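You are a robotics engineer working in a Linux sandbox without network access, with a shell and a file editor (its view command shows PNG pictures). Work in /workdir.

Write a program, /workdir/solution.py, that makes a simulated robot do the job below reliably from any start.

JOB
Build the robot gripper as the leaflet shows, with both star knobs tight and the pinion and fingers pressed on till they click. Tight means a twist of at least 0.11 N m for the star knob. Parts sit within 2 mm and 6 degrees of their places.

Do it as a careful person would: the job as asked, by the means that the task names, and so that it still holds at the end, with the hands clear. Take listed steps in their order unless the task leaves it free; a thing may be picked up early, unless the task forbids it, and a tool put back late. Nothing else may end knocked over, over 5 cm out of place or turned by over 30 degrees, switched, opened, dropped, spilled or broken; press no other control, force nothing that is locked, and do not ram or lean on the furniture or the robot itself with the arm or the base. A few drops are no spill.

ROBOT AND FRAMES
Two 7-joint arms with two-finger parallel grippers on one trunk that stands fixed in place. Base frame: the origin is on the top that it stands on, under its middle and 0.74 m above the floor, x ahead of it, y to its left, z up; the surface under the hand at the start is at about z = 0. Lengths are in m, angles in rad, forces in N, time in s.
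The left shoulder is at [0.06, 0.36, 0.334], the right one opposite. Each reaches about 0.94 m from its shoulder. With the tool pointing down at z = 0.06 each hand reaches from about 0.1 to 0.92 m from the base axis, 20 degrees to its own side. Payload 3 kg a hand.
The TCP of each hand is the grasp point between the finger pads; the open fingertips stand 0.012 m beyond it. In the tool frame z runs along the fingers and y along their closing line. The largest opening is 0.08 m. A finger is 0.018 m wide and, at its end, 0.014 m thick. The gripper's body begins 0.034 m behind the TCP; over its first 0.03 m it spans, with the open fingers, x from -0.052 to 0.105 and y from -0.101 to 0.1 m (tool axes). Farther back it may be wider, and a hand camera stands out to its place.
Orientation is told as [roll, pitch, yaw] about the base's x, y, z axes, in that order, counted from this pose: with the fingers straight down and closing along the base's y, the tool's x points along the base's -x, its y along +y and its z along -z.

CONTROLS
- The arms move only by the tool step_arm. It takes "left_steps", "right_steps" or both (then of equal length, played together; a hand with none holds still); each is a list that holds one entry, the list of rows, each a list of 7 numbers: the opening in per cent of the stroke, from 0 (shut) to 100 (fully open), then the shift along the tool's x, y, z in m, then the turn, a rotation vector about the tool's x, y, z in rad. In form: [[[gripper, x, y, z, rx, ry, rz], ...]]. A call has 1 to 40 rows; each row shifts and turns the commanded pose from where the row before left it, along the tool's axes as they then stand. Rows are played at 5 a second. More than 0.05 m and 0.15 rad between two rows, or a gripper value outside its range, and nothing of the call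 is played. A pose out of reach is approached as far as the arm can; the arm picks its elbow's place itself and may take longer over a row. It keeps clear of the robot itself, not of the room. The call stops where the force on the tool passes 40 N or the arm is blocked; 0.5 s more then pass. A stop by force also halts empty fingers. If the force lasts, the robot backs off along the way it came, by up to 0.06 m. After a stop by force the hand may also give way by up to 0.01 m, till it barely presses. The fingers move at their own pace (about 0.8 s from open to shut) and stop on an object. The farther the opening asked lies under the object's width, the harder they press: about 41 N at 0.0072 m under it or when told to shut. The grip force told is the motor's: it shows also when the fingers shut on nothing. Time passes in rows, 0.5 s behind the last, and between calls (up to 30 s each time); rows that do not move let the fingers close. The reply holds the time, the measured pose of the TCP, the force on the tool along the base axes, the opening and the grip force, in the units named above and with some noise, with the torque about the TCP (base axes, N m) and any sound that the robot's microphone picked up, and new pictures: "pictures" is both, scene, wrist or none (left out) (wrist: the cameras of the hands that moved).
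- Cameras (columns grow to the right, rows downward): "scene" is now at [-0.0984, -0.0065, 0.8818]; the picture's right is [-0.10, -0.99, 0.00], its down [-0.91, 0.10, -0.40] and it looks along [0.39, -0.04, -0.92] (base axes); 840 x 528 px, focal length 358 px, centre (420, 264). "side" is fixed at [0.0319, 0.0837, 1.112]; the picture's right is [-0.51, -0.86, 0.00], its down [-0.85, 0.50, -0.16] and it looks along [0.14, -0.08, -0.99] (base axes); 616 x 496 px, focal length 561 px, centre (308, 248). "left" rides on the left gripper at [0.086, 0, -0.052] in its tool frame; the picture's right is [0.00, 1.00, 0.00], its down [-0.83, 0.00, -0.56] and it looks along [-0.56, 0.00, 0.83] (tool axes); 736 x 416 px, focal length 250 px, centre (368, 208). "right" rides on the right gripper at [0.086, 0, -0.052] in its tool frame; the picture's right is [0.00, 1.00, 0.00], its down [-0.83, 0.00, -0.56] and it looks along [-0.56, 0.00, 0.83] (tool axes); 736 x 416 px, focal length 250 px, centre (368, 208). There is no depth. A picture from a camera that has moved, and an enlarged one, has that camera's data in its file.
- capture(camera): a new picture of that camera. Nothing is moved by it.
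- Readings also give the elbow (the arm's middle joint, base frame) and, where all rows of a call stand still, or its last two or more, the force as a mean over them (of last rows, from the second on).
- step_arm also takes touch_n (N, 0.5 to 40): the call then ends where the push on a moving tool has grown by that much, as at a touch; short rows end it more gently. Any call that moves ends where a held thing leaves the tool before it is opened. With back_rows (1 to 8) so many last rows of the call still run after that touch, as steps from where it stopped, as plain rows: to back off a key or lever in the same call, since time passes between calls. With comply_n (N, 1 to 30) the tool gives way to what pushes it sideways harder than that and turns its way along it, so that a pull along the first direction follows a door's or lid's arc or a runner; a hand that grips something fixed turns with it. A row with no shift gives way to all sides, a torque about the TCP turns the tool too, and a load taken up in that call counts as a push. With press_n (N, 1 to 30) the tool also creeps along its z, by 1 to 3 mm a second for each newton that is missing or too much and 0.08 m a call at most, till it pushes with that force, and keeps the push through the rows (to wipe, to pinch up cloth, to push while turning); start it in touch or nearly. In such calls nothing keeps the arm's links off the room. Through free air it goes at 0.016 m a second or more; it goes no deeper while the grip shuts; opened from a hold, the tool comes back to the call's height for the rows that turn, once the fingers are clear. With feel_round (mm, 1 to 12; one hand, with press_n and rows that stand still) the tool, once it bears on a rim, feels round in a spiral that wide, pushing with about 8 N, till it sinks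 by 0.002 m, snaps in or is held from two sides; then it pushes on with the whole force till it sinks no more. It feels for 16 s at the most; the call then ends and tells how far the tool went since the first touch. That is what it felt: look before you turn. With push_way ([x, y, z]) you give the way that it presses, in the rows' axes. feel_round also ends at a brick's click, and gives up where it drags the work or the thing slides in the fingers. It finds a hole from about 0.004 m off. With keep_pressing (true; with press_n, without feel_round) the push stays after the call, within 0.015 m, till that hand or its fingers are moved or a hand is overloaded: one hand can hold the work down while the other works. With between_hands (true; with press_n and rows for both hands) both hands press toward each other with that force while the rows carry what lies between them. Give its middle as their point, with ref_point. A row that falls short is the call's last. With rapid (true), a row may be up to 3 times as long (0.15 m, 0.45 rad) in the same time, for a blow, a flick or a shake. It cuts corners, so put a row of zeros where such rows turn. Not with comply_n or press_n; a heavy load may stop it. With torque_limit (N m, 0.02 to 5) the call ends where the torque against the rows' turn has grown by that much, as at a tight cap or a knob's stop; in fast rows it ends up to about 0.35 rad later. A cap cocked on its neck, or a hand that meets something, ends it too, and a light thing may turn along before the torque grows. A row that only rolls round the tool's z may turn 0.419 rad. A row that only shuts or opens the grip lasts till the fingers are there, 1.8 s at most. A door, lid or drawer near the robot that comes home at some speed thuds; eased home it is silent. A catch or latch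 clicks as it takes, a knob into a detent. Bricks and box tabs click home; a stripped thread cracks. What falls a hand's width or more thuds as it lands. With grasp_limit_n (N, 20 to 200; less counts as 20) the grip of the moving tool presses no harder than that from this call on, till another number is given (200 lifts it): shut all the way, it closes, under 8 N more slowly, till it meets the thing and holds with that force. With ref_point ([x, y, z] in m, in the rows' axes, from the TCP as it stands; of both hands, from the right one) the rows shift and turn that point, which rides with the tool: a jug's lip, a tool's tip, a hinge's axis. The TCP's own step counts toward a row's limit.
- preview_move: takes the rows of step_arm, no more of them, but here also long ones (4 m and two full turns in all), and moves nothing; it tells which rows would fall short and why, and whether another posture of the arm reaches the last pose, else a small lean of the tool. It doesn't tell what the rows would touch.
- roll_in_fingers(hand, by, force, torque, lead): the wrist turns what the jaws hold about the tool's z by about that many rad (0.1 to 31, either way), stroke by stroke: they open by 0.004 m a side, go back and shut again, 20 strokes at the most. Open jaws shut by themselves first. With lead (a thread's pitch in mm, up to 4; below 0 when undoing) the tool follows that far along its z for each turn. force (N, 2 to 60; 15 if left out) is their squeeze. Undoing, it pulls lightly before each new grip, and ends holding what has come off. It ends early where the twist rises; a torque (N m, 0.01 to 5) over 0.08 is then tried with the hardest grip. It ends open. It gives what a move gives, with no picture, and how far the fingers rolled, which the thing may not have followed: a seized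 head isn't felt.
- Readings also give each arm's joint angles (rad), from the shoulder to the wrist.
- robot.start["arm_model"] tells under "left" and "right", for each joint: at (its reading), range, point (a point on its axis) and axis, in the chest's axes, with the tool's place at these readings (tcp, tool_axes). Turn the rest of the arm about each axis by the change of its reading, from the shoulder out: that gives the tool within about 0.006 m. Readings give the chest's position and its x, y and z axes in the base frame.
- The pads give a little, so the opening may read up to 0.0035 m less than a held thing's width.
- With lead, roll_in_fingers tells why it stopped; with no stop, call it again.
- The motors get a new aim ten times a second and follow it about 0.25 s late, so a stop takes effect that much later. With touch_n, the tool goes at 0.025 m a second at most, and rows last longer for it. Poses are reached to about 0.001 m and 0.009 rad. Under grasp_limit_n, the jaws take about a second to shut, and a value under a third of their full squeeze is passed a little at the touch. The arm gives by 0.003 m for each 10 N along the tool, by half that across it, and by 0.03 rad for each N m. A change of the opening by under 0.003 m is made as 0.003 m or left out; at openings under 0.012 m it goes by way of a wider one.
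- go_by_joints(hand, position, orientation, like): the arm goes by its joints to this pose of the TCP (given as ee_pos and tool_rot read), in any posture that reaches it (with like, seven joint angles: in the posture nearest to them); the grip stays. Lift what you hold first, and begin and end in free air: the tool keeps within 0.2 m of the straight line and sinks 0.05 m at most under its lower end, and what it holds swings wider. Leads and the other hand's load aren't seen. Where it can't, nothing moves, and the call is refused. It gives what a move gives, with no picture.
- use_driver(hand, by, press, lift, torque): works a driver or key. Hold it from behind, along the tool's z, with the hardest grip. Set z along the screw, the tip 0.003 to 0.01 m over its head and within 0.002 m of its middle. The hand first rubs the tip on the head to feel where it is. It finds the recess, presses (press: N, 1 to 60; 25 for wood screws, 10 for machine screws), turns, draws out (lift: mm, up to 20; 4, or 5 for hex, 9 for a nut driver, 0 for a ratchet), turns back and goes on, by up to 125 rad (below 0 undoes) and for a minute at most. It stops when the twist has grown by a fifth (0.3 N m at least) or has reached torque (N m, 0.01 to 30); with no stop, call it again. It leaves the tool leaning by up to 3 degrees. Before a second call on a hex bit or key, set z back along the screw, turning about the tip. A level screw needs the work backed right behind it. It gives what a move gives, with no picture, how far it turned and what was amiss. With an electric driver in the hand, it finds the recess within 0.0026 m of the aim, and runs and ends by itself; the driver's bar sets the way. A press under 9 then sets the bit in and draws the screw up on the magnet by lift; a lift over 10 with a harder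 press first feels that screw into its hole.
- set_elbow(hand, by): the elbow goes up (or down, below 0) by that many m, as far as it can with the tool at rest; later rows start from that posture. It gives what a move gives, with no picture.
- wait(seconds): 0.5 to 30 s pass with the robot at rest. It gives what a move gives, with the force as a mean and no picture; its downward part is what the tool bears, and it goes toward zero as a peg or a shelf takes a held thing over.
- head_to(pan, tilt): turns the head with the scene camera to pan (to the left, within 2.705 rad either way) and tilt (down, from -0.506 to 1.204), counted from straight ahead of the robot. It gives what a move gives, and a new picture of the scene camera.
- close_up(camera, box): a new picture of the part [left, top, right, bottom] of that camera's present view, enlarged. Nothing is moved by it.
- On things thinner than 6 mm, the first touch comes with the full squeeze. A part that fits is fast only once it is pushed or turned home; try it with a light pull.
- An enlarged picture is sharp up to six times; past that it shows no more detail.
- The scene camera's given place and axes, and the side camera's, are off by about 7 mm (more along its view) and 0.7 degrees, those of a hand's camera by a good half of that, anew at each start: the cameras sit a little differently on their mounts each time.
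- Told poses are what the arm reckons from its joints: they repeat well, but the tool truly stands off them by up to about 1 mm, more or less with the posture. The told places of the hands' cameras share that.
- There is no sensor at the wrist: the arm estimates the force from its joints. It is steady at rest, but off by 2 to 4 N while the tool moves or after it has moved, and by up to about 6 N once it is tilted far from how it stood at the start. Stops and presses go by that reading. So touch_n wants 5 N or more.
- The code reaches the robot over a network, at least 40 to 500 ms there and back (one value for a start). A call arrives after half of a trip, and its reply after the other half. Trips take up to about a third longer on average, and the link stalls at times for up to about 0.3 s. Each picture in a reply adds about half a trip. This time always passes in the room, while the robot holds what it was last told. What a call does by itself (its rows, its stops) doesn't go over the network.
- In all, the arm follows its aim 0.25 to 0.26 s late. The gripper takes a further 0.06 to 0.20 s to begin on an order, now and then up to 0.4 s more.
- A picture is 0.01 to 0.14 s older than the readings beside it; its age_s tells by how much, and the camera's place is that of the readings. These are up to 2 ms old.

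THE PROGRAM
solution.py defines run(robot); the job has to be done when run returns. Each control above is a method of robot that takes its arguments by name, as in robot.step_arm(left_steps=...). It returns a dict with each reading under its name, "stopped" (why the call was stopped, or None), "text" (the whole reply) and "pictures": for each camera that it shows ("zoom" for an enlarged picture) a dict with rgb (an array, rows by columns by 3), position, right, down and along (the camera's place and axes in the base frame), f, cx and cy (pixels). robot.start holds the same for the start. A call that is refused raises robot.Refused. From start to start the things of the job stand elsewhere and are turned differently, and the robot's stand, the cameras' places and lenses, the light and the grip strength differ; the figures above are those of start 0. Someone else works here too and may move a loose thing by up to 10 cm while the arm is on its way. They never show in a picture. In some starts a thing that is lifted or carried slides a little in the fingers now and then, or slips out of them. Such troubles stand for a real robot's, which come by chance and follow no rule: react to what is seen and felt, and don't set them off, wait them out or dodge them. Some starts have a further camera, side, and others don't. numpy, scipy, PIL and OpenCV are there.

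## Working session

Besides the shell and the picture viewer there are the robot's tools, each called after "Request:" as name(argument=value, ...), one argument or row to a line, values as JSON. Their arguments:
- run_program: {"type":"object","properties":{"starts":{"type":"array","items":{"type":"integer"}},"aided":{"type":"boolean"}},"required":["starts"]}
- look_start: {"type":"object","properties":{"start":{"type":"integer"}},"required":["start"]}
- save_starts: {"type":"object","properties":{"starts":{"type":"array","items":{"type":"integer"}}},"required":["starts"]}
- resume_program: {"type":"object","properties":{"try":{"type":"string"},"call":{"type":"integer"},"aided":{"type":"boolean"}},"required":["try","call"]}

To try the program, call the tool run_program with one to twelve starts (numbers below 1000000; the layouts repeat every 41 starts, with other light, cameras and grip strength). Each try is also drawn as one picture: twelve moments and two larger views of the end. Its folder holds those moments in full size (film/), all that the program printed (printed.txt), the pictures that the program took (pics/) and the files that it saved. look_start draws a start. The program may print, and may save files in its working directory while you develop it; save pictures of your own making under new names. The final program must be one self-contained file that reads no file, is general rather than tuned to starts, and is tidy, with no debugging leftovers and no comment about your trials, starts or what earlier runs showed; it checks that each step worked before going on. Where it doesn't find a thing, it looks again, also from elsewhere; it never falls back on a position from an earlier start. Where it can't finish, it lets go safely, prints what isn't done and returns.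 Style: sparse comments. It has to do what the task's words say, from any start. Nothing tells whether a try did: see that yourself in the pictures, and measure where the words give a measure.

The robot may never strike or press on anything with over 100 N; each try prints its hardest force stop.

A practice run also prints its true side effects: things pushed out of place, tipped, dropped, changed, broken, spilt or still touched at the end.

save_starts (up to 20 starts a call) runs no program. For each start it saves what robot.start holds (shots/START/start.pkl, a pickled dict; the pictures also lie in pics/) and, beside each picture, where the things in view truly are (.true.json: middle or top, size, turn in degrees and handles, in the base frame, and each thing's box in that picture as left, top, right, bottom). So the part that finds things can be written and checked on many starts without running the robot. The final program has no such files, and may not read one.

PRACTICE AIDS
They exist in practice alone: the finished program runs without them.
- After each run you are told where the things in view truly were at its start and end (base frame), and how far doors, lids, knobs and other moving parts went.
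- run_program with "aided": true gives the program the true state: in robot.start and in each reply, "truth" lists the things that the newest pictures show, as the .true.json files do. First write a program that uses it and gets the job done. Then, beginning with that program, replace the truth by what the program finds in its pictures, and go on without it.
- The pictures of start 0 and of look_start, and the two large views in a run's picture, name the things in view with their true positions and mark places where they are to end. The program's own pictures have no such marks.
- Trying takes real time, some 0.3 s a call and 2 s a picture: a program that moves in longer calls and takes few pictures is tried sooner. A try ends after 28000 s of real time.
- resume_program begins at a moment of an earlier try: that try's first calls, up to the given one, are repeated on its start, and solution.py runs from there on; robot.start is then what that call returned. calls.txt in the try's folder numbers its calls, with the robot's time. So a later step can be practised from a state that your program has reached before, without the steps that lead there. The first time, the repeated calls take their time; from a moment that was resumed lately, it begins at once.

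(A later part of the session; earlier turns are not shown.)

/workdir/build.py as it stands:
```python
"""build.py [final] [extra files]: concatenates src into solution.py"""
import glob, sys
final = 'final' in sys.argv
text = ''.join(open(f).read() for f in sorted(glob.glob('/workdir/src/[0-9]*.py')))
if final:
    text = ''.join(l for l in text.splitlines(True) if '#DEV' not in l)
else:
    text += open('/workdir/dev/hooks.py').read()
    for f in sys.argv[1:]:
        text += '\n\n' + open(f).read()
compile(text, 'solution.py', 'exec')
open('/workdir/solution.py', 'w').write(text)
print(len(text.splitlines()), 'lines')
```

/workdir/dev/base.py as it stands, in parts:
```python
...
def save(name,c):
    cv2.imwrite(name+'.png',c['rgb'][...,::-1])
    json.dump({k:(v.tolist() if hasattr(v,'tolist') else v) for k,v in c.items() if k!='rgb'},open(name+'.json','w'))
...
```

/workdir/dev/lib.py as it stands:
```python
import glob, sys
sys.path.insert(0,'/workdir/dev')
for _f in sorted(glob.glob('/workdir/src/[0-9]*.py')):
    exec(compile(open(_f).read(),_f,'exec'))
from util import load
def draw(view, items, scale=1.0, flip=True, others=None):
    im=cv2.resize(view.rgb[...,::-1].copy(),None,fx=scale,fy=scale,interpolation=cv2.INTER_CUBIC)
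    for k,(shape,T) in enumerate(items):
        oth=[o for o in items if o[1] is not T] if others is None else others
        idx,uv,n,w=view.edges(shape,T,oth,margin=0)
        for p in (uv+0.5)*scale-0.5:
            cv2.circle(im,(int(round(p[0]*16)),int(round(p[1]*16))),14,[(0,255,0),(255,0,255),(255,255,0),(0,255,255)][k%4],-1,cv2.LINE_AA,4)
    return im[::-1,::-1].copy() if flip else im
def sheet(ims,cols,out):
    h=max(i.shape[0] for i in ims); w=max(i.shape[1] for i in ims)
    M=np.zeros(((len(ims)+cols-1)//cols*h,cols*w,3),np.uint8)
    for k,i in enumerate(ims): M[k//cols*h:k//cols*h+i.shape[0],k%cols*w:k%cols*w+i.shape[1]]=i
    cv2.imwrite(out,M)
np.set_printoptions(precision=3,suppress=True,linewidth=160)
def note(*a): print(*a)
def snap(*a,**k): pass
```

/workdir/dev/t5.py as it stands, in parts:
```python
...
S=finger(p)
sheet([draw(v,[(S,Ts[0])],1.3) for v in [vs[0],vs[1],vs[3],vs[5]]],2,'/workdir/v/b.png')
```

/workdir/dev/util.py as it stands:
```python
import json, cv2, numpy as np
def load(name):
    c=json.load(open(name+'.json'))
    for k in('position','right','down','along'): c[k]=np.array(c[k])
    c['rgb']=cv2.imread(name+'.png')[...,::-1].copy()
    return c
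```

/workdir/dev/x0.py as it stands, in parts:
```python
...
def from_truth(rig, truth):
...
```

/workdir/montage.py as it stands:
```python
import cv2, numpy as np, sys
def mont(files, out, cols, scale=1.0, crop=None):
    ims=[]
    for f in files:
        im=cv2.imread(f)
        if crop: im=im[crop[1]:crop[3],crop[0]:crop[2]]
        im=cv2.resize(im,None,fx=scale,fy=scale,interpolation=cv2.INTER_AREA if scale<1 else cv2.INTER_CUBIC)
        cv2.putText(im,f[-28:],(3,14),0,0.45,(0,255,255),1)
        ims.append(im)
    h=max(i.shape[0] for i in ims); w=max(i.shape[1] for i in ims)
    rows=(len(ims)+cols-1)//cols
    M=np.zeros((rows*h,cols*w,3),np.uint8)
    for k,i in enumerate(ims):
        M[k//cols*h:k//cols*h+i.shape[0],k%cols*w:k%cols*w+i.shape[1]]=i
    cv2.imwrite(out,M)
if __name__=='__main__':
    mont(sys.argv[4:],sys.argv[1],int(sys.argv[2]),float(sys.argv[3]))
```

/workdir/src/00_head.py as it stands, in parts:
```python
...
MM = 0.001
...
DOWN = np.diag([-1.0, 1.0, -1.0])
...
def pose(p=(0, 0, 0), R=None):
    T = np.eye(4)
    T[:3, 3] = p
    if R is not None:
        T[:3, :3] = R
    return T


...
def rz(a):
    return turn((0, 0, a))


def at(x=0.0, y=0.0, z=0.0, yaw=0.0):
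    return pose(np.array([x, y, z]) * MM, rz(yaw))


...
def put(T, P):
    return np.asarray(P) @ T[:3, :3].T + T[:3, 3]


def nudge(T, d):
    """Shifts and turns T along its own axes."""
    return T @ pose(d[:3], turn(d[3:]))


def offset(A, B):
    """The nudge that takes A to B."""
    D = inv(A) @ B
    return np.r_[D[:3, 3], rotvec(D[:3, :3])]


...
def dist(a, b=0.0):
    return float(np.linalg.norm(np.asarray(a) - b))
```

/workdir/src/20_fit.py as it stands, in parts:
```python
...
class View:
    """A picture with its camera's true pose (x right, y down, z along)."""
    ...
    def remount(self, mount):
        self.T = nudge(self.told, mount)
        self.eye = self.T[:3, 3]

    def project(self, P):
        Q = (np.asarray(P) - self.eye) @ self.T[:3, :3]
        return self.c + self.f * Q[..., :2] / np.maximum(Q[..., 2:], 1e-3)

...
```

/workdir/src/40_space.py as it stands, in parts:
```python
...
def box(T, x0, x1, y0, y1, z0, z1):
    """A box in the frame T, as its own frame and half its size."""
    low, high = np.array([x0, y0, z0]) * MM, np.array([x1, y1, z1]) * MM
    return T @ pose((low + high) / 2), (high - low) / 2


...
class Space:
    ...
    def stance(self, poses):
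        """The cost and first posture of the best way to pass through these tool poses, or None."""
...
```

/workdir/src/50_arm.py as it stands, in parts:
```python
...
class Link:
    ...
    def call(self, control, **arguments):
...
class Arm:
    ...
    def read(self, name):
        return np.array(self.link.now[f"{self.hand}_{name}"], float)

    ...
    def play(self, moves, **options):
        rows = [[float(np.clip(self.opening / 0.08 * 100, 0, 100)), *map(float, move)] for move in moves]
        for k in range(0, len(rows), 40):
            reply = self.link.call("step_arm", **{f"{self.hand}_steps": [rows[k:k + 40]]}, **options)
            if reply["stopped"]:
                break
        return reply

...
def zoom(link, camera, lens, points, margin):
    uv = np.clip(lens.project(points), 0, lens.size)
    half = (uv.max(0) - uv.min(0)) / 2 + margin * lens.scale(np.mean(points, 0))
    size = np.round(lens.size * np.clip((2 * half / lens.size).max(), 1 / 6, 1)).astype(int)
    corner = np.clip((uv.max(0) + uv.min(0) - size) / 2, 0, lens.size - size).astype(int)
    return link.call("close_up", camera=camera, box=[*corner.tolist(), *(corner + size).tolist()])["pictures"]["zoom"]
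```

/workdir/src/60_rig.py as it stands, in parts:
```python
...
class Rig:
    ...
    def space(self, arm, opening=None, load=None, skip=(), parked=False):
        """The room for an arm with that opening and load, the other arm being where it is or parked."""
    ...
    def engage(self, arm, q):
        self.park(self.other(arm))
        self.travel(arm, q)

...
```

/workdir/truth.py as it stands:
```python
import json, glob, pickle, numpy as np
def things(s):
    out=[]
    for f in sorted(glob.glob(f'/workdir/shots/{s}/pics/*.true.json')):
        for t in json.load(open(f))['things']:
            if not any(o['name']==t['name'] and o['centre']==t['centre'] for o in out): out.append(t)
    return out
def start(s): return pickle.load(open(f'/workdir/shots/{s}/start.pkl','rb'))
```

```bash
cd /workdir; cut -c1-260 runs/011_start25/log.txt | head -150; python montage.py v/a.png 3 0.75 runs/011_start25/s00*.jpg
```

```text
[1 t3]    swing left [ 0.9 -0.7  0.  -2.5  0.   1.8  0.8] miss 0.008 0.5 
[2 t6]    swing right [-0.9 -0.7  0.  -2.5  0.   1.8  0.8] miss 0.009 0.6 
[4 t9]    swing left [ 0.13 -0.19 -0.17 -2.28  0.07  2.08  1.3 ] miss 0.005 0.6 
[5 t12]    swing left [-0.66  0.32 -0.34 -2.06  0.15  2.35  1.8 ] miss 0.023 0.6 
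[6 t13]    swing left [-0.75  0.4  -0.24 -2.08  0.15  2.46  1.8 ] miss 0.009 0.3 
[8 t16]    swing left [-0.75  0.43 -0.22 -2.03  0.14  2.44  1.3 ] miss 0.014 0.3 
[10 t21]    swing left [-0.73  0.33 -0.15 -2.17  0.08  2.5  -1.2 ] miss 0.04 0.3 
[12 t25]    swing left [-0.71  0.3  -0.19 -2.22  0.1   2.52 -1.75] miss 1.089 0.7 
[13 t25]   calibration view 0.68 [-3.8 -4.9 -5.2 -2.  10.9 11.1]
[13 t25]   calibration view 0.72 [-0.7 -6.  -5.3 -5.6  8.5 11.3]
[13 t25]   calibration view 0.68 [ 4.4  5.2 -5.2  2.3 -8.1 11.2]
[13 t25]   calibration view 0.71 [ 1.7  6.4 -4.9  6.8 -7.3 11.4]
[13 t25]   mount [-0.19 -0.98 -7.34  6.34  7.66  5.27] residual 0.114
[13 t25] mount [-0.188 -0.983 -7.344  6.343  7.658  5.274] [ 403.45  -101.825   -0.65 ] -0.07667977468109677
[14 t30]    swing left [-1.15  0.09  0.45 -2.35 -0.29  2.31 -0.77] miss 0.031 0.9 
[15 t32]    swing left [-0.5  -0.3   0.   -2.5   0.    2.2  -0.24] miss 0.01 0.6 
[16 t34]    swing left [ 0.21 -0.5  -0.   -2.5   0.    2.    0.28] miss 0.003 0.7 
[17 t37]    swing left [ 0.9 -0.7  0.  -2.5  0.   1.8  0.8] miss 0.006 0.5 
[18 t39]    swing right [-0.2  -0.31  0.05 -2.53 -0.01  2.22  1.1 ] miss 0.002 0.5 
[19 t42]    swing right [ 0.5   0.08  0.1  -2.55 -0.02  2.63  1.4 ] miss 0.095 0.8 
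[21 t44]    swing right [ 0.62  0.09  0.01 -2.53 -0.    2.63  0.9 ] miss 0.052 0.6 
[23 t50]    swing right [ 0.17 -0.04  0.53 -2.71  0.05  2.67 -1.7 ] miss 0.011 0.4 
[25 t53]    swing right [ 0.39 -0.06  0.27 -2.73  0.03  2.68 -2.25] miss 0.007 0.5 
[26 t53]   calibration view 0.67 [ 2.4  3.9 -3.1  2.7 -3.8 -1.1]
[26 t53]   calibration view 0.52 [ 0.4  5.8 -3.9  8.5 18.1  2.6]
[26 t53]   calibration view 0.71 [-5.6 -3.7 -3.1 -2.9  6.3 -0.1]
[26 t53]   calibration view 0.75 [-3.  -5.3 -3.1 -6.6  3.7 -0.7]
[26 t53]   mount [-2.43 -0.96 -4.63  4.63 -5.59 -2.06] residual 0.134
[26 t53] mount [-2.434 -0.958 -4.627  4.627 -5.592 -2.06 ] [ 401.978 -101.597   -0.65 ] -0.07843186022483377
[27 t57]       > step_arm {} right joints allow a turn about the tool's z of: [5.061, -0.524]
[28 t60]    swing right [ 0.7   0.72  0.62 -1.79 -0.56  2.33 -1.3 ] miss 0.006 0.8 
[29 t60] pick servo right 0.66 [-0.7  0.3 -0.6  0.   0.   3.6]
[30 t62]       > step_arm {} right joints allow a turn about the tool's z of: [4.189, -1.745]
[30 t62]    glide miss [ 0.3 -0.2 -0.5 -2.  -2.  -6. ] F [-2.5  0.3 -0.9] w 0.0323 
[31 t64]       > step_arm {} right joints allow a turn about the tool's z of: [4.712, -1.745]
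[31 t64]    glide miss [-0.3  0.4  0.4 -2.  -2.   5. ] F [ 0.3 -2.3 -0.6] w 0.0323 
[32 t65]       > step_arm {} right joints allow a turn about the tool's z of: [4.712, -1.745]
[32 t65]    glide miss [-0.   0.4 -0.9  4.   6.  -3. ] F [ 0.2 -1.1 -0.2] w 0.0323 
[33 t66]       > step_arm {} right joints allow a turn about the tool's z of: [4.712, -1.745]
[33 t66]    glide miss [ 0.7 -0.2  0.3 -2.  -2.  -5. ] F [-1.2 -1.8 -1.3] w 0.0323 
[34 t68]       > step_arm {} right joints allow a turn about the tool's z of: [4.712, -1.745]
[34 t68]    glide miss [-0.2  0.4  0.4 -2.  -2.   5. ] F [-0.5 -0.9 -1.3] w 0.0323 
[35 t70]       > step_arm {} right joints allow a turn about the tool's z of: [4.712, -1.745]
[35 t70]  width 0.0194 26.9 F [ 0.4 -0.3 -0.4]
[36 t71]       > step_arm {} right joints allow a turn about the tool's z of: [2.269, -1.745]
[36 t71]    glide miss [-0.2  0.6  0.  -0.   0.  -1. ] F [-1.1 -0.4 -1.8] w 0.0194 
[37 t74]    swing right [ 0.53  0.07  0.13 -2.66 -0.02  2.73 -1.6 ] miss 0.024 0.6 
[38 t74]  aim 0.64 [-1.42  0.01 -0.58  3.41 16.72 -5.44] 0.58 [ 0.15 -0.09 -0.29  0.    0.   -0.26]
[39 t77]       > step_arm {} right joints allow a turn about the tool's z of: [5.236, -2.094]
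[39 t77]    glide miss [-0.2  0.1 -0.8  6.4 -2.7 -1.7] F [ 0.8 -2.6 -3.3] w 0.0194 
[40 t77]  aim 0.59 [-0.74  0.56 -0.31  1.05  5.93 -9.99] 0.71 [-0.01  0.09  0.18  0.    0.    0.08]
[41 t79]       > step_arm {} right joints allow a turn about the tool's z of: [5.236, -2.094]
[41 t79]    glide miss [ 0.1 -0.3  0.4 -3.7 -2.7  8.4] F [-0.5 -1.5 -1.6] w 0.0194 
[42 t81]       > step_arm {} right joints allow a turn about the tool's z of: [5.236, -2.094]
[42 t81]    glide miss [ 0.1 -0.4 -0.3 -3.5 -3.6 -0.6] F [-1.  -2.  -2.7] w 0.0194 
[43 t82]       > step_arm {} right joints allow a turn about the tool's z of: [5.236, -2.094]
[43 t82]    glide miss [-0.4  0.7  0.2  1.5  7.4 -1.5] F [ 1.1 -1.7 -2.2] w 0.0194 
[44 t84]       > step_arm {} right joints allow a turn about the tool's z of: [5.236, -2.094]
[44 t84]    glide miss [ 0.2 -0.1 -0.7  4.4 -1.7  0.4] F [ 0.4 -2.7 -2.1] w 0.0194 
[44 t84]  over off [ 0.1  0.2 29.7  4.4  1.7 -0.3] F [ 0.4 -2.7 -2.1] M [ 0.38  0.07 -0.06] w 0.0194
[45 t86]       > step_arm {'touch_n': 8} right joints allow a turn about the tool's z of: [5.236, -2.094] | stopped in row 5 (right hand): the force on the tool changed by as much as was asked; the commanded pose now lies on the row's line, as far along as the
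[45 t86]    glide miss [  1.   -0.3 -16.8   4.4   0.3   0.4] F [-1.  -2.7  0. ] w 0.0194 stopped in row 5 (right hand): the force on the tool changed by as much as was asked; the commanded pose now lies on the row's line, as far along as the tool got
[45 t86]  in off [ 0.7  0.6 24.8  4.5 -0.3 -0.3] F [-1.  -2.7  0. ] M [ 0.41  0.01 -0.13] w 0.0194 stopped in row 5 (right hand): the force on the tool changed by as much as was asked; the commanded pose now lies on the row's line, as far along as the tool got
[46 t88]       > step_arm {} right joints allow a turn about the tool's z of: [5.236, -2.094]
[47 t89]       > step_arm {} right joints allow a turn about the tool's z of: [4.363, -1.222]
[47 t89]    glide miss [-0.2 -0.6 -0.   0.   0.   0. ] F [-1.1 -0.4 -0.8] w 0.0284 
[48 t89]  left servo 0.67 0.35 [-0.06  0.2   7.24  2.   14.03 -8.62]
[49 t93]       > step_arm {} right joints allow a turn about the tool's z of: [4.363, -1.222]
[50 t96]    swing right [ 1.09  0.51  0.25 -2.09 -0.23  2.57 -1.1 ] miss 0.026 1.0 
[51 t96] pick pinion right 0.79 [ 0.7 -0.1 -0.4  0.   0.  -7.7]
[52 t99]       > step_arm {} right joints allow a turn about the tool's z of: [2.094, 0.0]
[52 t99]    glide miss [-0.5 -0.1  0.   0.   2.  -3.6] F [-0.5 -1.2  1.1] w 0.0384 
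[53 t100]       > step_arm {} right joints allow a turn about the tool's z of: [2.094, 0.0]
[53 t100]    glide miss [-0.4 -0.6  0.3  0.   2.  -3.6] F [ 0.3 -0.1  0.1] w 0.0384 
[54 t102]       > step_arm {} right joints allow a turn about the tool's z of: [2.269, 0.0]
[54 t102]    glide miss [ 0.1 -0.4  0.1  0.  -5.   1.4] F [ 0.  -0.6 -1.1] w 0.0384 
[55 t103]       > step_arm {} right joints allow a turn about the tool's z of: [2.269, 0.0]
[55 t103]    glide miss [ 0.1  0.5 -0.1  0.  -5.   1.4] F [-0.1 -1.4 -0.6] w 0.0384 
[56 t105]       > step_arm {} right joints allow a turn about the tool's z of: [2.269, 0.0]
[56 t105]    glide miss [-0.1  0.4 -0.1  2.   7.   0.4] F [ 0.  -1.8 -0.6] w 0.0384 
[57 t107]       > step_arm {} right joints allow a turn about the tool's z of: [2.269, 0.0]
[57 t107]  width 0.0253 27.6 F [ 0.1 -1.8 -0.6]
[58 t108]       > step_arm {} right joints allow a turn about the tool's z of: [2.269, 0.0]
[58 t108]    glide miss [ 0.7 -0.2  0.5 -2.  -2.  -1. ] F [ 0.2  0.5 -1.1] w 0.0253 
[59 t111]    swing right [ 0.48  0.11  0.16 -2.64 -0.05  2.75 -1.4 ] miss 0.02 1.0 
[60 t111]  aim 0.58 [ 0.    0.08 -0.21 -2.56  3.98 -0.8 ] 0.57 [ 0.38 -0.04 -0.05  0.    0.   -0.6 ]
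[61 t114]       > step_arm {} right joints allow a turn about the tool's z of: [5.061, -2.269]
[61 t114]    glide miss [ 0.5 -1.2 -7.3  7.4  3.3 -0.5] F [-1.8 -2.1 17.5] w 0.0254 
[62 t114]  aim 0.3 [ -0.12  -0.01   0.23  22.64   5.5  -18.59] 0.55 [-0.35 -0.09  0.05  0.    0.    0.24]
[63 t117]       > step_arm {} right joints allow a turn about the tool's z of: [5.061, -2.269]
[63 t117]    glide miss [ 0.7 -1.9 -3.   7.2  4.5  1.4] F [-3.4 -0.1 24.4] w 0.0257 
[64 t118]       > step_arm {} right joints allow a turn about the tool's z of: [5.061, -2.269]
[64 t118]    glide miss [ 0.7 -1.9 -2.9  3.2  2.5 -0.6] F [-1.3  1.9 31.3] w 0.0257 
[65 t120]       > step_arm {} right joints allow a turn about the tool's z of: [5.061, -2.269]
[65 t120]    glide miss [ 0.7 -1.6 -2.8  5.1  2.5 -2.6] F [-0.6  4.8 35. ] w 0.0257 
[66 t121]       > step_arm {} right joints allow a turn about the tool's z of: [5.061, -2.269] | stops so far: 1, the hardest at 51 N | stopped in row 2 (right hand): the force on the tool passed its limit at 51 N (the readings are from after the stop); the co
[66 t121]    glide miss [ 0.7 -1.8 -3.1  6.1  2.5 -2.6] F [-0.9 -1.1  3. ] w 0.0257 stopped in row 2 (right hand): the force on the tool passed its limit at 51 N (the readings are from after the stop); the commanded pose is now the measured one
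```

View /workdir/v/a.png

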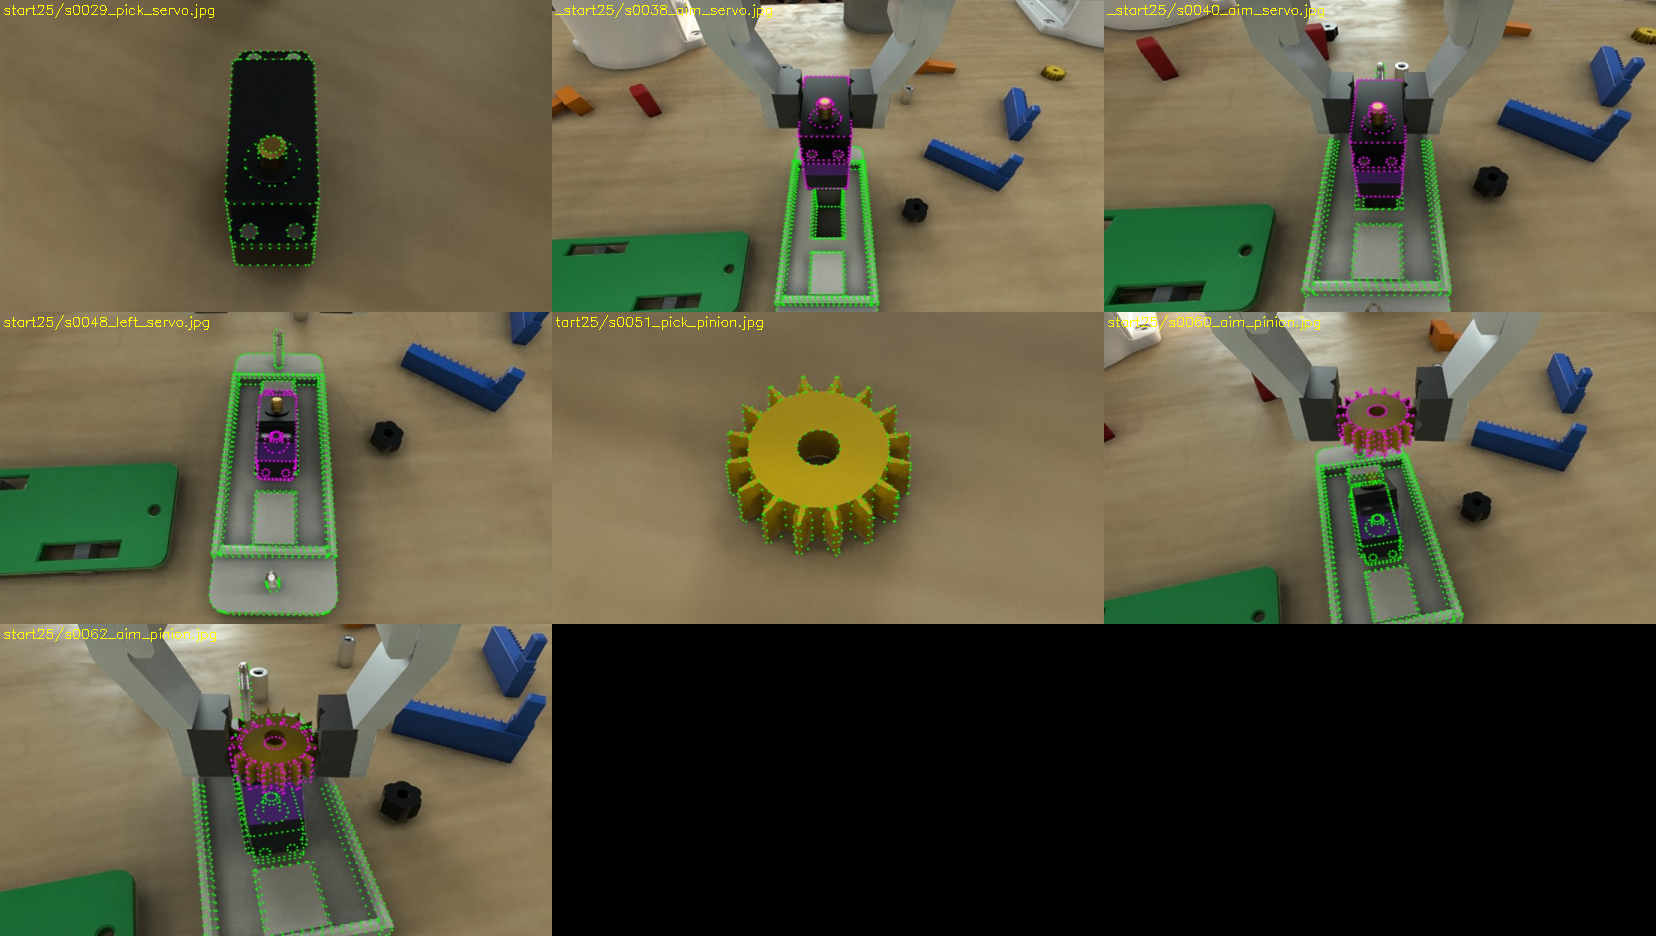

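```bash
cd /workdir; ls runs/011_start25/pics | grep png | tr '\n' ' '; python - <<'EOF'
import cv2,glob,numpy as np
fs=sorted(glob.glob('runs/011_start25/pics/*zoom.png'))
print(len(fs))
sel=[fs[1],fs[9],fs[11],fs[14]]
ims=[np.clip((cv2.imread(f)[::-1,::-1]/255.)**0.6*255,0,255).astype(np.uint8) for f in sel]
ims=[cv2.resize(ims[0],None,fx=1,fy=1)]+[cv2.resize(i[60:320,138:598],(736,416),interpolation=cv2.INTER_CUBIC) for i in ims[1:]]
cv2.imwrite('v/a.png',np.vstack([np.hstack(ims[:2]),np.hstack(ims[2:])]))
EOF
```

```text
000_left.png 000_right.png 000_scene.png 000_side.png 004_scene.png 009_zoom.png 011_zoom.png 014_zoom.png 016_zoom.png 025_zoom.png 028_zoom.png 031_zoom.png 033_zoom.png 037_zoom.png 049_zoom.png 051_zoom.png 061_zoom.png 065_zoom.png 077_zoom.png 079_zoom.png 15
```

View /workdir/v/a.png

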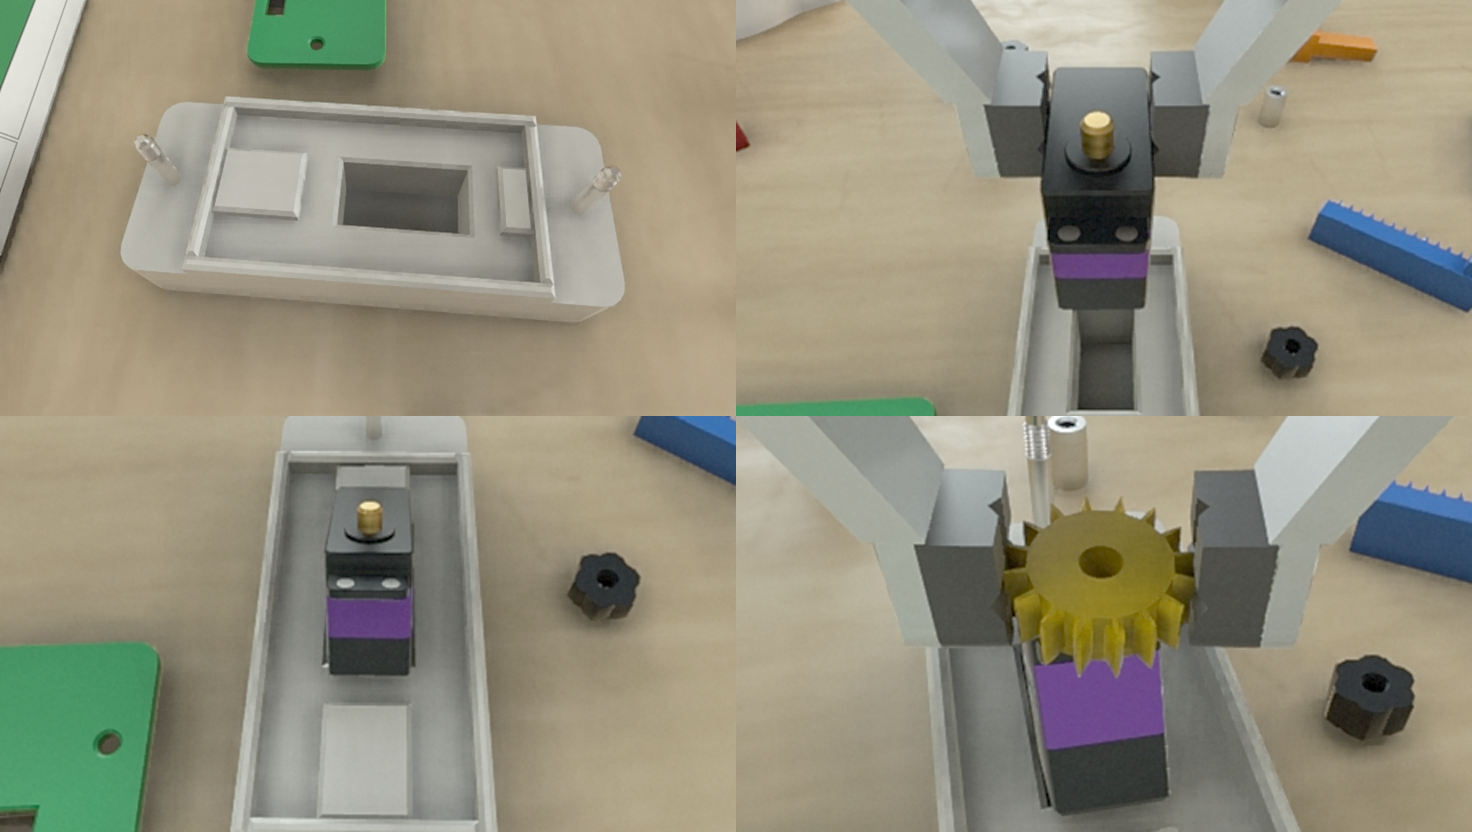

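```bash
cd /workdir; cat > dev/x2.py <<'EOF'
def run(robot):
    rig = Rig(robot)
    from_truth(rig, robot.start["truth"])
    arm = rig.arms[1]
    T = pose((0.36, -0.1, 0.14), rz(0.6) @ DOWN)
    rig.engage(arm, rig.space(arm, parked=True).stance([T])[1])
    aim = T.copy(); rec = []
    rng = np.random.default_rng(1)
    moves = [[1e-4 * 2, 0, 0, 0, 0, 0]] * 14 + [[-1e-4 * 2, 0, 0, 0, 0, 0]] * 14 + [[0, 0, 0, 0, 2e-3, 0]] * 10 + [[0, 0, 0, 0, -2e-3, 0]] * 10 + [[0, 0, 1e-3, 0, 0, 0]] * 12 + [[0, 0, -1e-3, 0, 0, 0]] * 12
    moves += [list(np.r_[rng.normal(0, 0.004, 3), 0, 0, 0]) for _ in range(16)] + [[0] * 6] * 3
    for m in moves:
        arm.play([np.array(m)])
        aim = nudge(aim, np.array(m))
        rec.append(np.r_[offset(T, aim), offset(T, arm.T), arm.q, arm.read("contact_force"), arm.read("ft_torque")])
    np.save("rec.npy", rec)
    for k, (p, R) in enumerate([((0.16, -0.17, 0.16), rz(2.2) @ DOWN), ((0.2, -0.1, 0.16), rz(2.9) @ DOWN), ((0.1, -0.17, 0.16), rz(1.7) @ DOWN), ((0.2, 0.05, 0.16), rz(3.6) @ DOWN)]):
        T = pose(p, R)
        s = rig.space(arm, parked=True).stance([T])
        if s:
            rig.engage(arm, s[1])
            v = View(rig.link.call("capture", camera="right")["pictures"]["right"], tool=arm.T)
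            snap("mast", v, [])
EOF
python build.py dev/x0.py dev/x2.py
```

```text
1092 lines
```

Request:
run_program(
  starts=[25],
  aided=true,
)

```text
start 25: the program ran to its end; ended at 132 s after 100 calls; force stops 0; side effects: none; picture: runs/012_start25/film.png
truly, at the start (base frame, m): gripper body middle [0.403, -0.102, 0.03], turned -5.0 degrees; servo middle [0.26, 0.26, 0.021], turned 31.0 degrees; slotted cover middle [0.423, -0.233, 0.015], turned -92.0 degrees; toothed rack middle [0.271, 0.112, 0.018], turned -22.0 degrees; spacer middle [0.23, 0.001, 0.009], turned -39.0 degrees; finger tip middle [0.205, -0.152, 0.014], turned -165.0 degrees; toothed rack middle [0.338, 0.028, 0.018], turned 50.0 degrees; spacer middle [0.26, -0.074, 0.009], turned 111.0 degrees; finger tip middle [0.225, -0.292, 0.014], turned -57.0 degrees; pinion middle [0.188, 0.208, 0.004], turned -87.0 degrees; star knob middle [0.384, -0.031, 0.007], turned 2.0 degrees; gripper finger middle [0.155, 0.055, 0.007], turned 86.0 degrees; star knob middle [0.165, -0.142, 0.007], turned 10.0 degrees; gripper finger middle [0.227, -0.392, 0.007], turned -45.0 degrees; leaflet middle [0.625, -0.076, 0.133], turned -88.0 degrees; carton of orange filament middle [0.46, -0.526, 0.105], turned -85.0 degrees
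truly, at the end (base frame, m): gripper body middle [0.403, -0.102, 0.03], turned -5.0 degrees; servo middle [0.26, 0.26, 0.021], turned 31.0 degrees; slotted cover middle [0.423, -0.233, 0.015], turned -92.0 degrees; toothed rack middle [0.271, 0.112, 0.018], turned -22.0 degrees; spacer middle [0.23, 0.001, 0.009], turned -39.0 degrees; finger tip middle [0.205, -0.152, 0.014], turned -165.0 degrees; toothed rack middle [0.338, 0.028, 0.018], turned 50.0 degrees; spacer middle [0.26, -0.074, 0.009], turned 111.0 degrees; finger tip middle [0.225, -0.292, 0.014], turned -57.0 degrees; pinion middle [0.188, 0.208, 0.004], turned -87.0 degrees; star knob middle [0.384, -0.031, 0.007], turned 2.0 degrees; gripper finger middle [0.155, 0.055, 0.007], turned 86.0 degrees; star knob middle [0.165, -0.142, 0.007], turned 10.0 degrees; gripper finger middle [0.227, -0.392, 0.007], turned -45.0 degrees; gearbox cover middle [0.4, 0.575, 0.012], turned -85.0 degrees; leaflet middle [0.625, -0.076, 0.133], turned -88.0 degrees
```

```bash
cd /workdir; python - <<'EOF'
import numpy as np
np.set_printoptions(precision=1,suppress=True,linewidth=200)
r=np.load('runs/012_start25/rec.npy'); q0=r[0,12:19]
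for k,x in enumerate(r):
    if k<48 and k%2==0 or k>=48: print(k,'cmd',(x[:6]*1000)[[0,1,2,4]],'err',(x[6:12]-x[:6])*1000,'dq',np.round((x[12:19]-q0)*1000).astype(int),'F',x[19:22])
EOF
python montage.py v/a.png 2 1 runs/012_start25/s0*mast.jpg
```

```text
0 cmd [0.2 0.  0.  0. ] err [-0.3  0.1  0.1  0.   3.   0. ] dq [0 0 0 0 0 0 0] F [-1.6 -2.5 -0.7]
2 cmd [ 0.6 -0.   0.   0. ] err [-0.7  0.1  0.1  0.   3.   0. ] dq [ 0 -2  0  0  0  0  0] F [-1.5 -2.5 -0.7]
4 cmd [1. 0. 0. 0.] err [-0.  -0.7  0.2  0.   2.   0. ] dq [ 0 -3  0 -1  0  0 -2] F [ 0.2 -1.5 -0.3]
6 cmd [ 1.4 -0.   0.   0. ] err [0.  0.4 0.  0.  3.  0. ] dq [ 0 -3  2 -3  0  0  0] F [ 0.  -2.3  0. ]
8 cmd [ 1.8 -0.   0.   0. ] err [-0.4  0.4  0.   0.   3.   0. ] dq [ 0 -3  2 -3  0  0  0] F [ 0.  -2.3  0.1]
10 cmd [ 2.2 -0.   0.   0. ] err [ 0.  -0.4  0.1  0.   3.   0. ] dq [ 0 -5  2 -7  2  1 -2] F [ 0.4 -0.9  0.1]
12 cmd [ 2.6 -0.   0.   0. ] err [-0.3 -0.3  0.1  0.   3.   0. ] dq [ 0 -5  2 -7  2  1 -2] F [ 0.3 -1.1  0. ]
14 cmd [ 2.6 -0.   0.   0. ] err [-0.4 -0.3  0.1  0.   3.   0. ] dq [ 0 -5  2 -7  2  1 -2] F [ 0.3 -1.   0. ]
16 cmd [ 2.2 -0.   0.   0. ] err [ 0.1 -0.3  0.1  0.   3.   0. ] dq [ 0 -5  2 -7  2  1 -2] F [ 0.4 -0.9  0. ]
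18 cmd [ 1.8 -0.   0.   0. ] err [ 0.4 -0.3  0.1  0.   3.   0. ] dq [ 0 -5  2 -7  2  1 -2] F [ 0.4 -0.9  0. ]
20 cmd [ 1.4 -0.   0.   0. ] err [ 0.2 -0.1 -0.1  0.   2.   0. ] dq [ 0 -5  2 -3  0  0  0] F [ 0.5  0.1 -0.5]
22 cmd [1. 0. 0. 0.] err [ 0.6 -0.1 -0.1 -0.   4.   0. ] dq [ 0 -5  2 -3  0  0  0] F [ 0.3  0.  -0.6]
24 cmd [ 0.6 -0.   0.   0. ] err [0.3 0.3 0.1 0.  2.  0. ] dq [ 0 -3  2 -1  0  0  0] F [ 0.   0.1 -0.1]
26 cmd [0.2 0.  0.  0. ] err [ 0.7  0.3  0.1 -0.   4.   0. ] dq [ 0 -3  2 -1  0  0  0] F [ 0.   0.1 -0.1]
28 cmd [0. 0. 0. 2.] err [ 0.1  0.3  0.  -0.   2.   0. ] dq [ 0 -2  2  0  0  0  0] F [ 0.5  0.1 -0.3]
30 cmd [0. 0. 0. 6.] err [ 0.1  0.3  0.  -0.  -2.   0. ] dq [ 0 -2  2  0  0  0  0] F [ 0.5  0.  -0.3]
32 cmd [ 0.  0.  0. 10.] err [ 0.1  0.3  0.   0.  -6.   0. ] dq [ 0 -2  2  0  0  0  0] F [ 0.5  0.1 -0.3]
34 cmd [ 0.  0.  0. 14.] err [-0.1  0.3  0.1 -3.   2.   0. ] dq [  0   2   0   9   9 -18  -7] F [-0.5 -0.8  0. ]
36 cmd [ 0.  0.  0. 18.] err [-0.1  0.3  0.1 -2.  -4.   0. ] dq [  0   2   0   9   7 -18  -7] F [-0.4 -0.8  0. ]
38 cmd [ 0.  0.  0. 18.] err [-0.1  0.3  0.1 -2.  -4.   0. ] dq [  0   2   0   9   7 -18  -7] F [-0.4 -0.9 -0.1]
40 cmd [ 0.  0.  0. 14.] err [-0.1  0.3  0.1 -2.  -0.   0. ] dq [  0   2   0   9   7 -18  -7] F [-0.4 -0.8 -0.2]
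42 cmd [ 0.  0.  0. 10.] err [-0.1  0.3  0.1 -2.   4.   0. ] dq [  0   2   0   9   7 -18  -7] F [-0.5 -0.8 -0.1]
44 cmd [0. 0. 0. 6.] err [-0.2  0.3  0.1  0.   1.   0. ] dq [ 0  0  2  4  4 -5 -2] F [-1.3 -1.3  0. ]
46 cmd [0. 0. 0. 2.] err [-0.2  0.3  0.1  0.   5.   0. ] dq [ 0  0  2  4  4 -5 -2] F [-1.3 -1.3  0. ]
48 cmd [0. 0. 1. 0.] err [-0.4  0.2  0.2  0.   7.   0. ] dq [ 0  4  2  4  2 -2 -2] F [-1.  -0.7 -0.7]
49 cmd [0. 0. 2. 0.] err [-0.3  0.2  0.1  0.   7.   0. ] dq [-1  7  2  4  2  1 -2] F [-1.6 -1.4 -0.9]
50 cmd [0. 0. 3. 0.] err [-0.2  0.1  0.3  0.   7.   0. ] dq [-1 11  2  4  2  3 -2] F [-1.3 -1.1 -0.9]
51 cmd [0. 0. 4. 0.] err [-0.1  0.2  0.2  0.   7.   0. ] dq [-1 14  2  4  0  7  0] F [-0.9 -1.9 -0.4]
52 cmd [0. 0. 5. 0.] err [-0.3  0.1  0.3  0.   7.   0. ] dq [-1 18  2  4  0 10  0] F [-1.5 -0.4 -0.1]
53 cmd [0. 0. 6. 0.] err [-0.3  0.1  0.2  0.   7.   0. ] dq [-1 21  2  4 -2 14  0] F [-1.2 -0.1 -0.6]
54 cmd [0. 0. 7. 0.] err [-0.3  0.1  0.1  0.   7.   0. ] dq [-1 23  2  4 -2 17  0] F [-1.3 -1.  -1. ]
55 cmd [0. 0. 8. 0.] err [-0.3  0.1  0.3  0.   7.   0. ] dq [-1 26  2  4 -2 21  1] F [-1.2 -1.8 -0.3]
56 cmd [0. 0. 9. 0.] err [-0.3 -0.1  0.1  0.   7.   0. ] dq [-1 30  2  4 -3 24  1] F [-1.8 -1.3 -0.1]
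57 cmd [ 0.  0. 10.  0.] err [-0.6  0.1  0.   0.   7.   0. ] dq [-1 33  2  4 -3 28  1] F [-0.8 -1.3 -0.6]
58 cmd [ 0.  0. 11.  0.] err [-0.3  0.1  0.3  0.   7.   0. ] dq [-3 37  2  4 -3 29  1] F [ 0.8 -1.3  0.7]
59 cmd [ 0.  0. 12.  0.] err [-0.2  0.1  0.3  0.   7.   0. ] dq [-3 40  2  4 -5 33  3] F [ 0.2 -1.6  0. ]
60 cmd [ 0.  0. 11.  0.] err [-0.4  0.2  0.2  0.   7.   0. ] dq [-3 37  2  4 -3 29  1] F [ 0.5 -1.1  0. ]
61 cmd [ 0.  0. 10.  0.] err [-0.3  0.3  0.2  0.   7.   0. ] dq [-3 33  2  4 -3 28  1] F [ 0.3 -2.2 -0.8]
62 cmd [0. 0. 9. 0.] err [-0.6 -0.   0.2  0.   7.   0. ] dq [-3 30  2  4 -3 24  1] F [ 0.9 -0.9  1.2]
63 cmd [0. 0. 8. 0.] err [-0.3  0.1  0.6  0.   7.   0. ] dq [-3 28  4  4 -2 21  1] F [ 0.4 -0.3  1.2]
64 cmd [0. 0. 7. 0.] err [-0.2  0.1 -0.2  0.   7.   0. ] dq [-3 23  4  4 -2 15  0] F [-1.  -0.5 -0.3]
65 cmd [0. 0. 6. 0.] err [-0.4 -0.   0.   0.   7.   0. ] dq [-3 19  4  4  0 14  0] F [-1.2 -0.5 -0.2]
66 cmd [0. 0. 5. 0.] err [-0.4 -0.1 -0.1  0.   7.   0. ] dq [-3 16  4  4  0 10  0] F [-2.2 -0.1 -0.6]
67 cmd [0. 0. 4. 0.] err [-0.4 -0.   0.   0.   5.   0. ] dq [-3 14  4  4  0  7 -2] F [-2.1 -0.6  0.1]
68 cmd [0. 0. 3. 0.] err [-0.4  0.1  0.2  0.   5.   0. ] dq [-3 11  4  4  2  5 -2] F [-0.8 -0.5 -0.6]
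69 cmd [0. 0. 2. 0.] err [-0.3 -0.1  0.2  0.   7.  -1. ] dq [-3  7  4  4  2  1 -2] F [ 0.6 -0.6  0.1]
70 cmd [0. 0. 1. 0.] err [-0.2  0.1  0.1  0.   7.  -1. ] dq [-3  5  4  4  2 -2 -2] F [-0.2 -1.1 -0.7]
71 cmd [0. 0. 0. 0.] err [-0.2 -0.2  0.4  0.   7.  -1. ] dq [-3  2  4  4  4 -5 -4] F [-0.3 -0.1 -1.2]
72 cmd [1.4 3.3 1.3 0. ] err [ 0.2 -0.5  0.3  0.   7.  -1. ] dq [ 0  2  7 -1  4  0  5] F [ 0.5 -1.  -1.4]
73 cmd [-3.8  6.9  3.1  0. ] err [-0.2  0.6  0.2  0.   7.  -1. ] dq [ 4 23 12 18 -2  1 17] F [-0.1 -2.9 -0.9]
74 cmd [-6.   9.2  4.6  0. ] err [ 0.1  0.3 -0.2  0.   7.  -1. ] dq [ 6 30 16 25 -3  3 22] F [-0.2 -0.9 -0.7]
75 cmd [-4.8  9.3  6.8  0. ] err [ 0.  -0.6  0.3  0.   7.  -1. ] dq [ 6 35 16 21 -3 12 22] F [-1.   0.1 -1.9]
76 cmd [-7.7  8.7  4.8  0. ] err [-0.1 -0.5 -0.1 -2.   5.   0. ] dq [ 4 37 14 30 -3  3 19] F [-0.2 -0.8 -1.5]
77 cmd [-5.4  8.9  3.7  0. ] err [ 0.7 -0.1  0.2  0.   7.   0. ] dq [ 6 26 16 21 -2  3 21] F [-0.1 -0.9 -0.3]
78 cmd [-8.5  7.8  3.7  0. ] err [ 0.7 -0.3  0.  -2.   7.   0. ] dq [ 2 33 14 30 -3  0 17] F [-0.6 -1.4 -1. ]
79 cmd [-9.6 13.   7.7  0. ] err [ 0.8 -0.1  0.5  0.   7.  -2. ] dq [ 7 51 21 37 -9 12 33] F [-0.5 -0.9 -1.9]
80 cmd [-20.4   5.4   7.    0. ] err [ 0.3 -0.2 -0.1 -2.   7.   0. ] dq [ -5  72  11  68 -10   0  14] F [-1.   0.  -1.9]
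81 cmd [-22.1   6.3   7.9   0. ] err [0.7 0.2 0.  0.  7.  0. ] dq [ -3  79  12  74 -14   1  19] F [-0.8  0.1  0.9]
82 cmd [-13.6   1.9   6.4   0. ] err [ 0.4 -0.1  0.  -2.   5.   0. ] dq [-8 53  9 44 -7  5  3] F [-2.1 -0.4 -1.4]
83 cmd [-5.5  4.4  9.   0. ] err [ 0.2  0.2 -0.4  0.   5.   0. ] dq [-5 40 14 20 -5 19 12] F [-0.4  0.3 -1. ]
84 cmd [-7.5 -2.2  9.7  0. ] err [ 0.2  0.2  0.3 -2.   7.  -1. ] dq [-14  49   5  25  -5  21  -4] F [-1.   0.1 -0.5]
85 cmd [-7.1 -7.1  7.   0. ] err [-0.3  0.2 -0.1 -2.   5.   0. ] dq [-19  39   0  23  -3  12 -18] F [-1.3 -2.1 -2. ]
86 cmd [ -7.4 -10.8   6.6   0. ] err [ 0.2  0.3  0.5 -2.   7.  -1. ] dq [-24  37  -5  23  -5  12 -26] F [-0.6 -2.6 -1.4]
87 cmd [ -7.  -10.7   4.5   0. ] err [-0.2  0.2  0.1 -2.   5.  -1. ] dq [-24  30  -3  23  -3   5 -26] F [-0.4 -1.3 -1.7]
88 cmd [ -7.  -10.7   4.5   0. ] err [-0.1  0.2  0.2  0.   7.   0. ] dq [-24  30  -3  23  -3   5 -26] F [-0.6 -1.3 -1.6]
89 cmd [ -7.  -10.7   4.5   0. ] err [-0.1  0.2  0.1  0.   7.   0. ] dq [-24  30  -3  23  -3   5 -26] F [-0.5 -1.2 -1.6]
90 cmd [ -7.  -10.7   4.5   0. ] err [-0.2  0.2  0.2  0.   7.   0. ] dq [-24  30  -3  23  -3   5 -26] F [-0.5 -1.3 -1.7]
```

View /workdir/v/a.png

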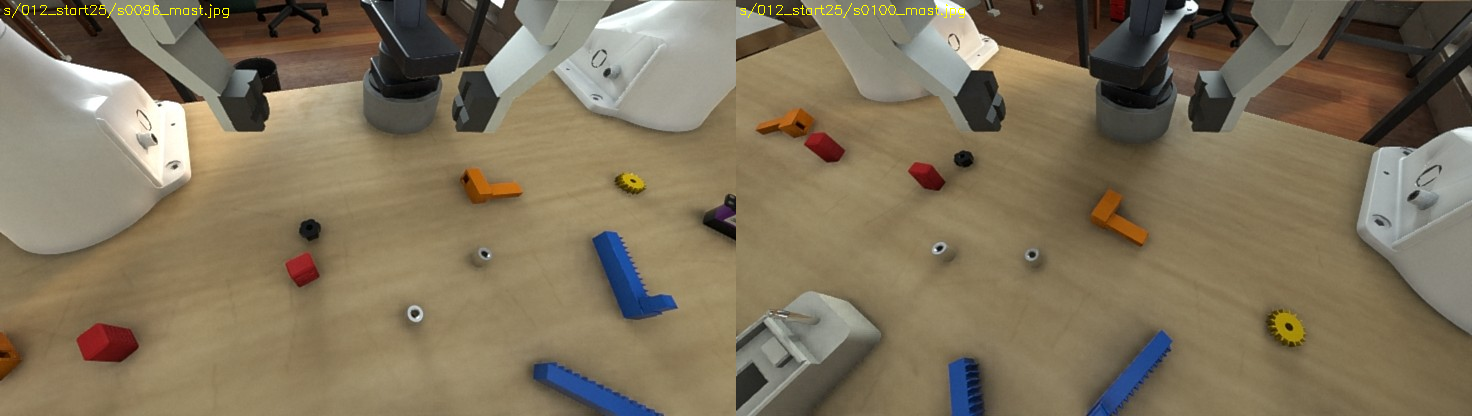

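```bash
cd /workdir/dev; cat >> lib.py <<'EOF'
import pickle, json
def snapview(path):
    """View from a snap's pkl + the raw picture (found by camera pose)."""
    d=pickle.load(open(path,'rb')); import os
    for f in glob.glob(os.path.dirname(path)+'/pics/*.json'):
        if f.endswith('true.json'): continue
        c=json.load(open(f))
        if abs(c['f']-d['f'])<0.06 and dist(c['position'],d['told'][:3,3])<1.5e-4 and abs(c['cx']-0.5-d['c'][0])<0.6 and abs(c['cy']-0.5-d['c'][1])<0.6:
            v=View(load(f[:-5]),offset(d['told'],d['T']),d['tool']); return v,d['poses']
EOF
cat > t10.py <<'EOF'
from lib import *
v,P=snapview('/workdir/runs/011_start25/s0062_aim_pinion.pkl')
v2,P=snapview('/workdir/runs/011_start25/s0038_aim_servo.pkl')
ims=[]
for v,w in ((v,0.0253+0.0009),(v2,0.02)):
    im=np.clip((v.rgb[...,::-1]/255.)**0.6*255,0,255).astype(np.uint8); im=cv2.resize(im,None,fx=2,fy=2,interpolation=cv2.INTER_CUBIC)
    for s in (1,-1):
        for y in range(0,45,5):
            for z in range(-38,13,5):
                p=(v.project(put(v.tool,(0.009,s*(w/2+y*MM),z*MM)))+0.5)*2
                cv2.circle(im,(int(p[0]),int(p[1])),2,(0,0,255) if y%10==0 and (z-12)%10==0 else (0,200,0),-1)
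    ims.append(im[::-1,::-1][:480])
sheet(ims,1,'/workdir/v/a.png')
EOF
python t10.py; cat > t11.py <<'EOF'
from lib import *
sys.path.insert(0,'/workdir')
from truth import *
ims=[]
def wire(im,v,b,c):
    T,h=b; C=np.array(list(itertools.product(*zip(-h,h)))); U=v.project(put(T,C))
    for i in range(8):
        for j in range(i):
            if (C[i]!=C[j]).sum()==1: cv2.line(im,tuple((U[i]*3).astype(int)),tuple((U[j]*3).astype(int)),c,1,cv2.LINE_AA)
vs=[snapview(f)[0] for f in sorted(glob.glob('/workdir/runs/012_start25/s0*mast.pkl'))]
for v in vs: v.remount(np.array([-2.4,-1,-4,4.6,-5.6,-2])*MM)
vs+=[View(start(0)['pictures']['side']),View(start(0)['pictures']['scene'])]
for k,v in enumerate(vs):
    im=cv2.resize(np.clip((v.rgb[...,::-1]/255.)**0.6*255,0,255).astype(np.uint8),None,fx=3,fy=3,interpolation=cv2.INTER_CUBIC)
    wire(im,v,box(at(),-52,52,-52,52,0,40),(0,255,0)); wire(im,v,box(at(),-60,80,-28,28,85,112),(0,0,255))
    c=(v.project((0,0,0.07))*3).astype(int); im=cv2.getRectSubPix(im,(600,460),tuple(map(float,c)))
    ims.append(im[::-1,::-1] if k<2 else im)
sheet(ims,2,'/workdir/v/b.png')
EOF
python t11.py
```

```text
(no output)
```

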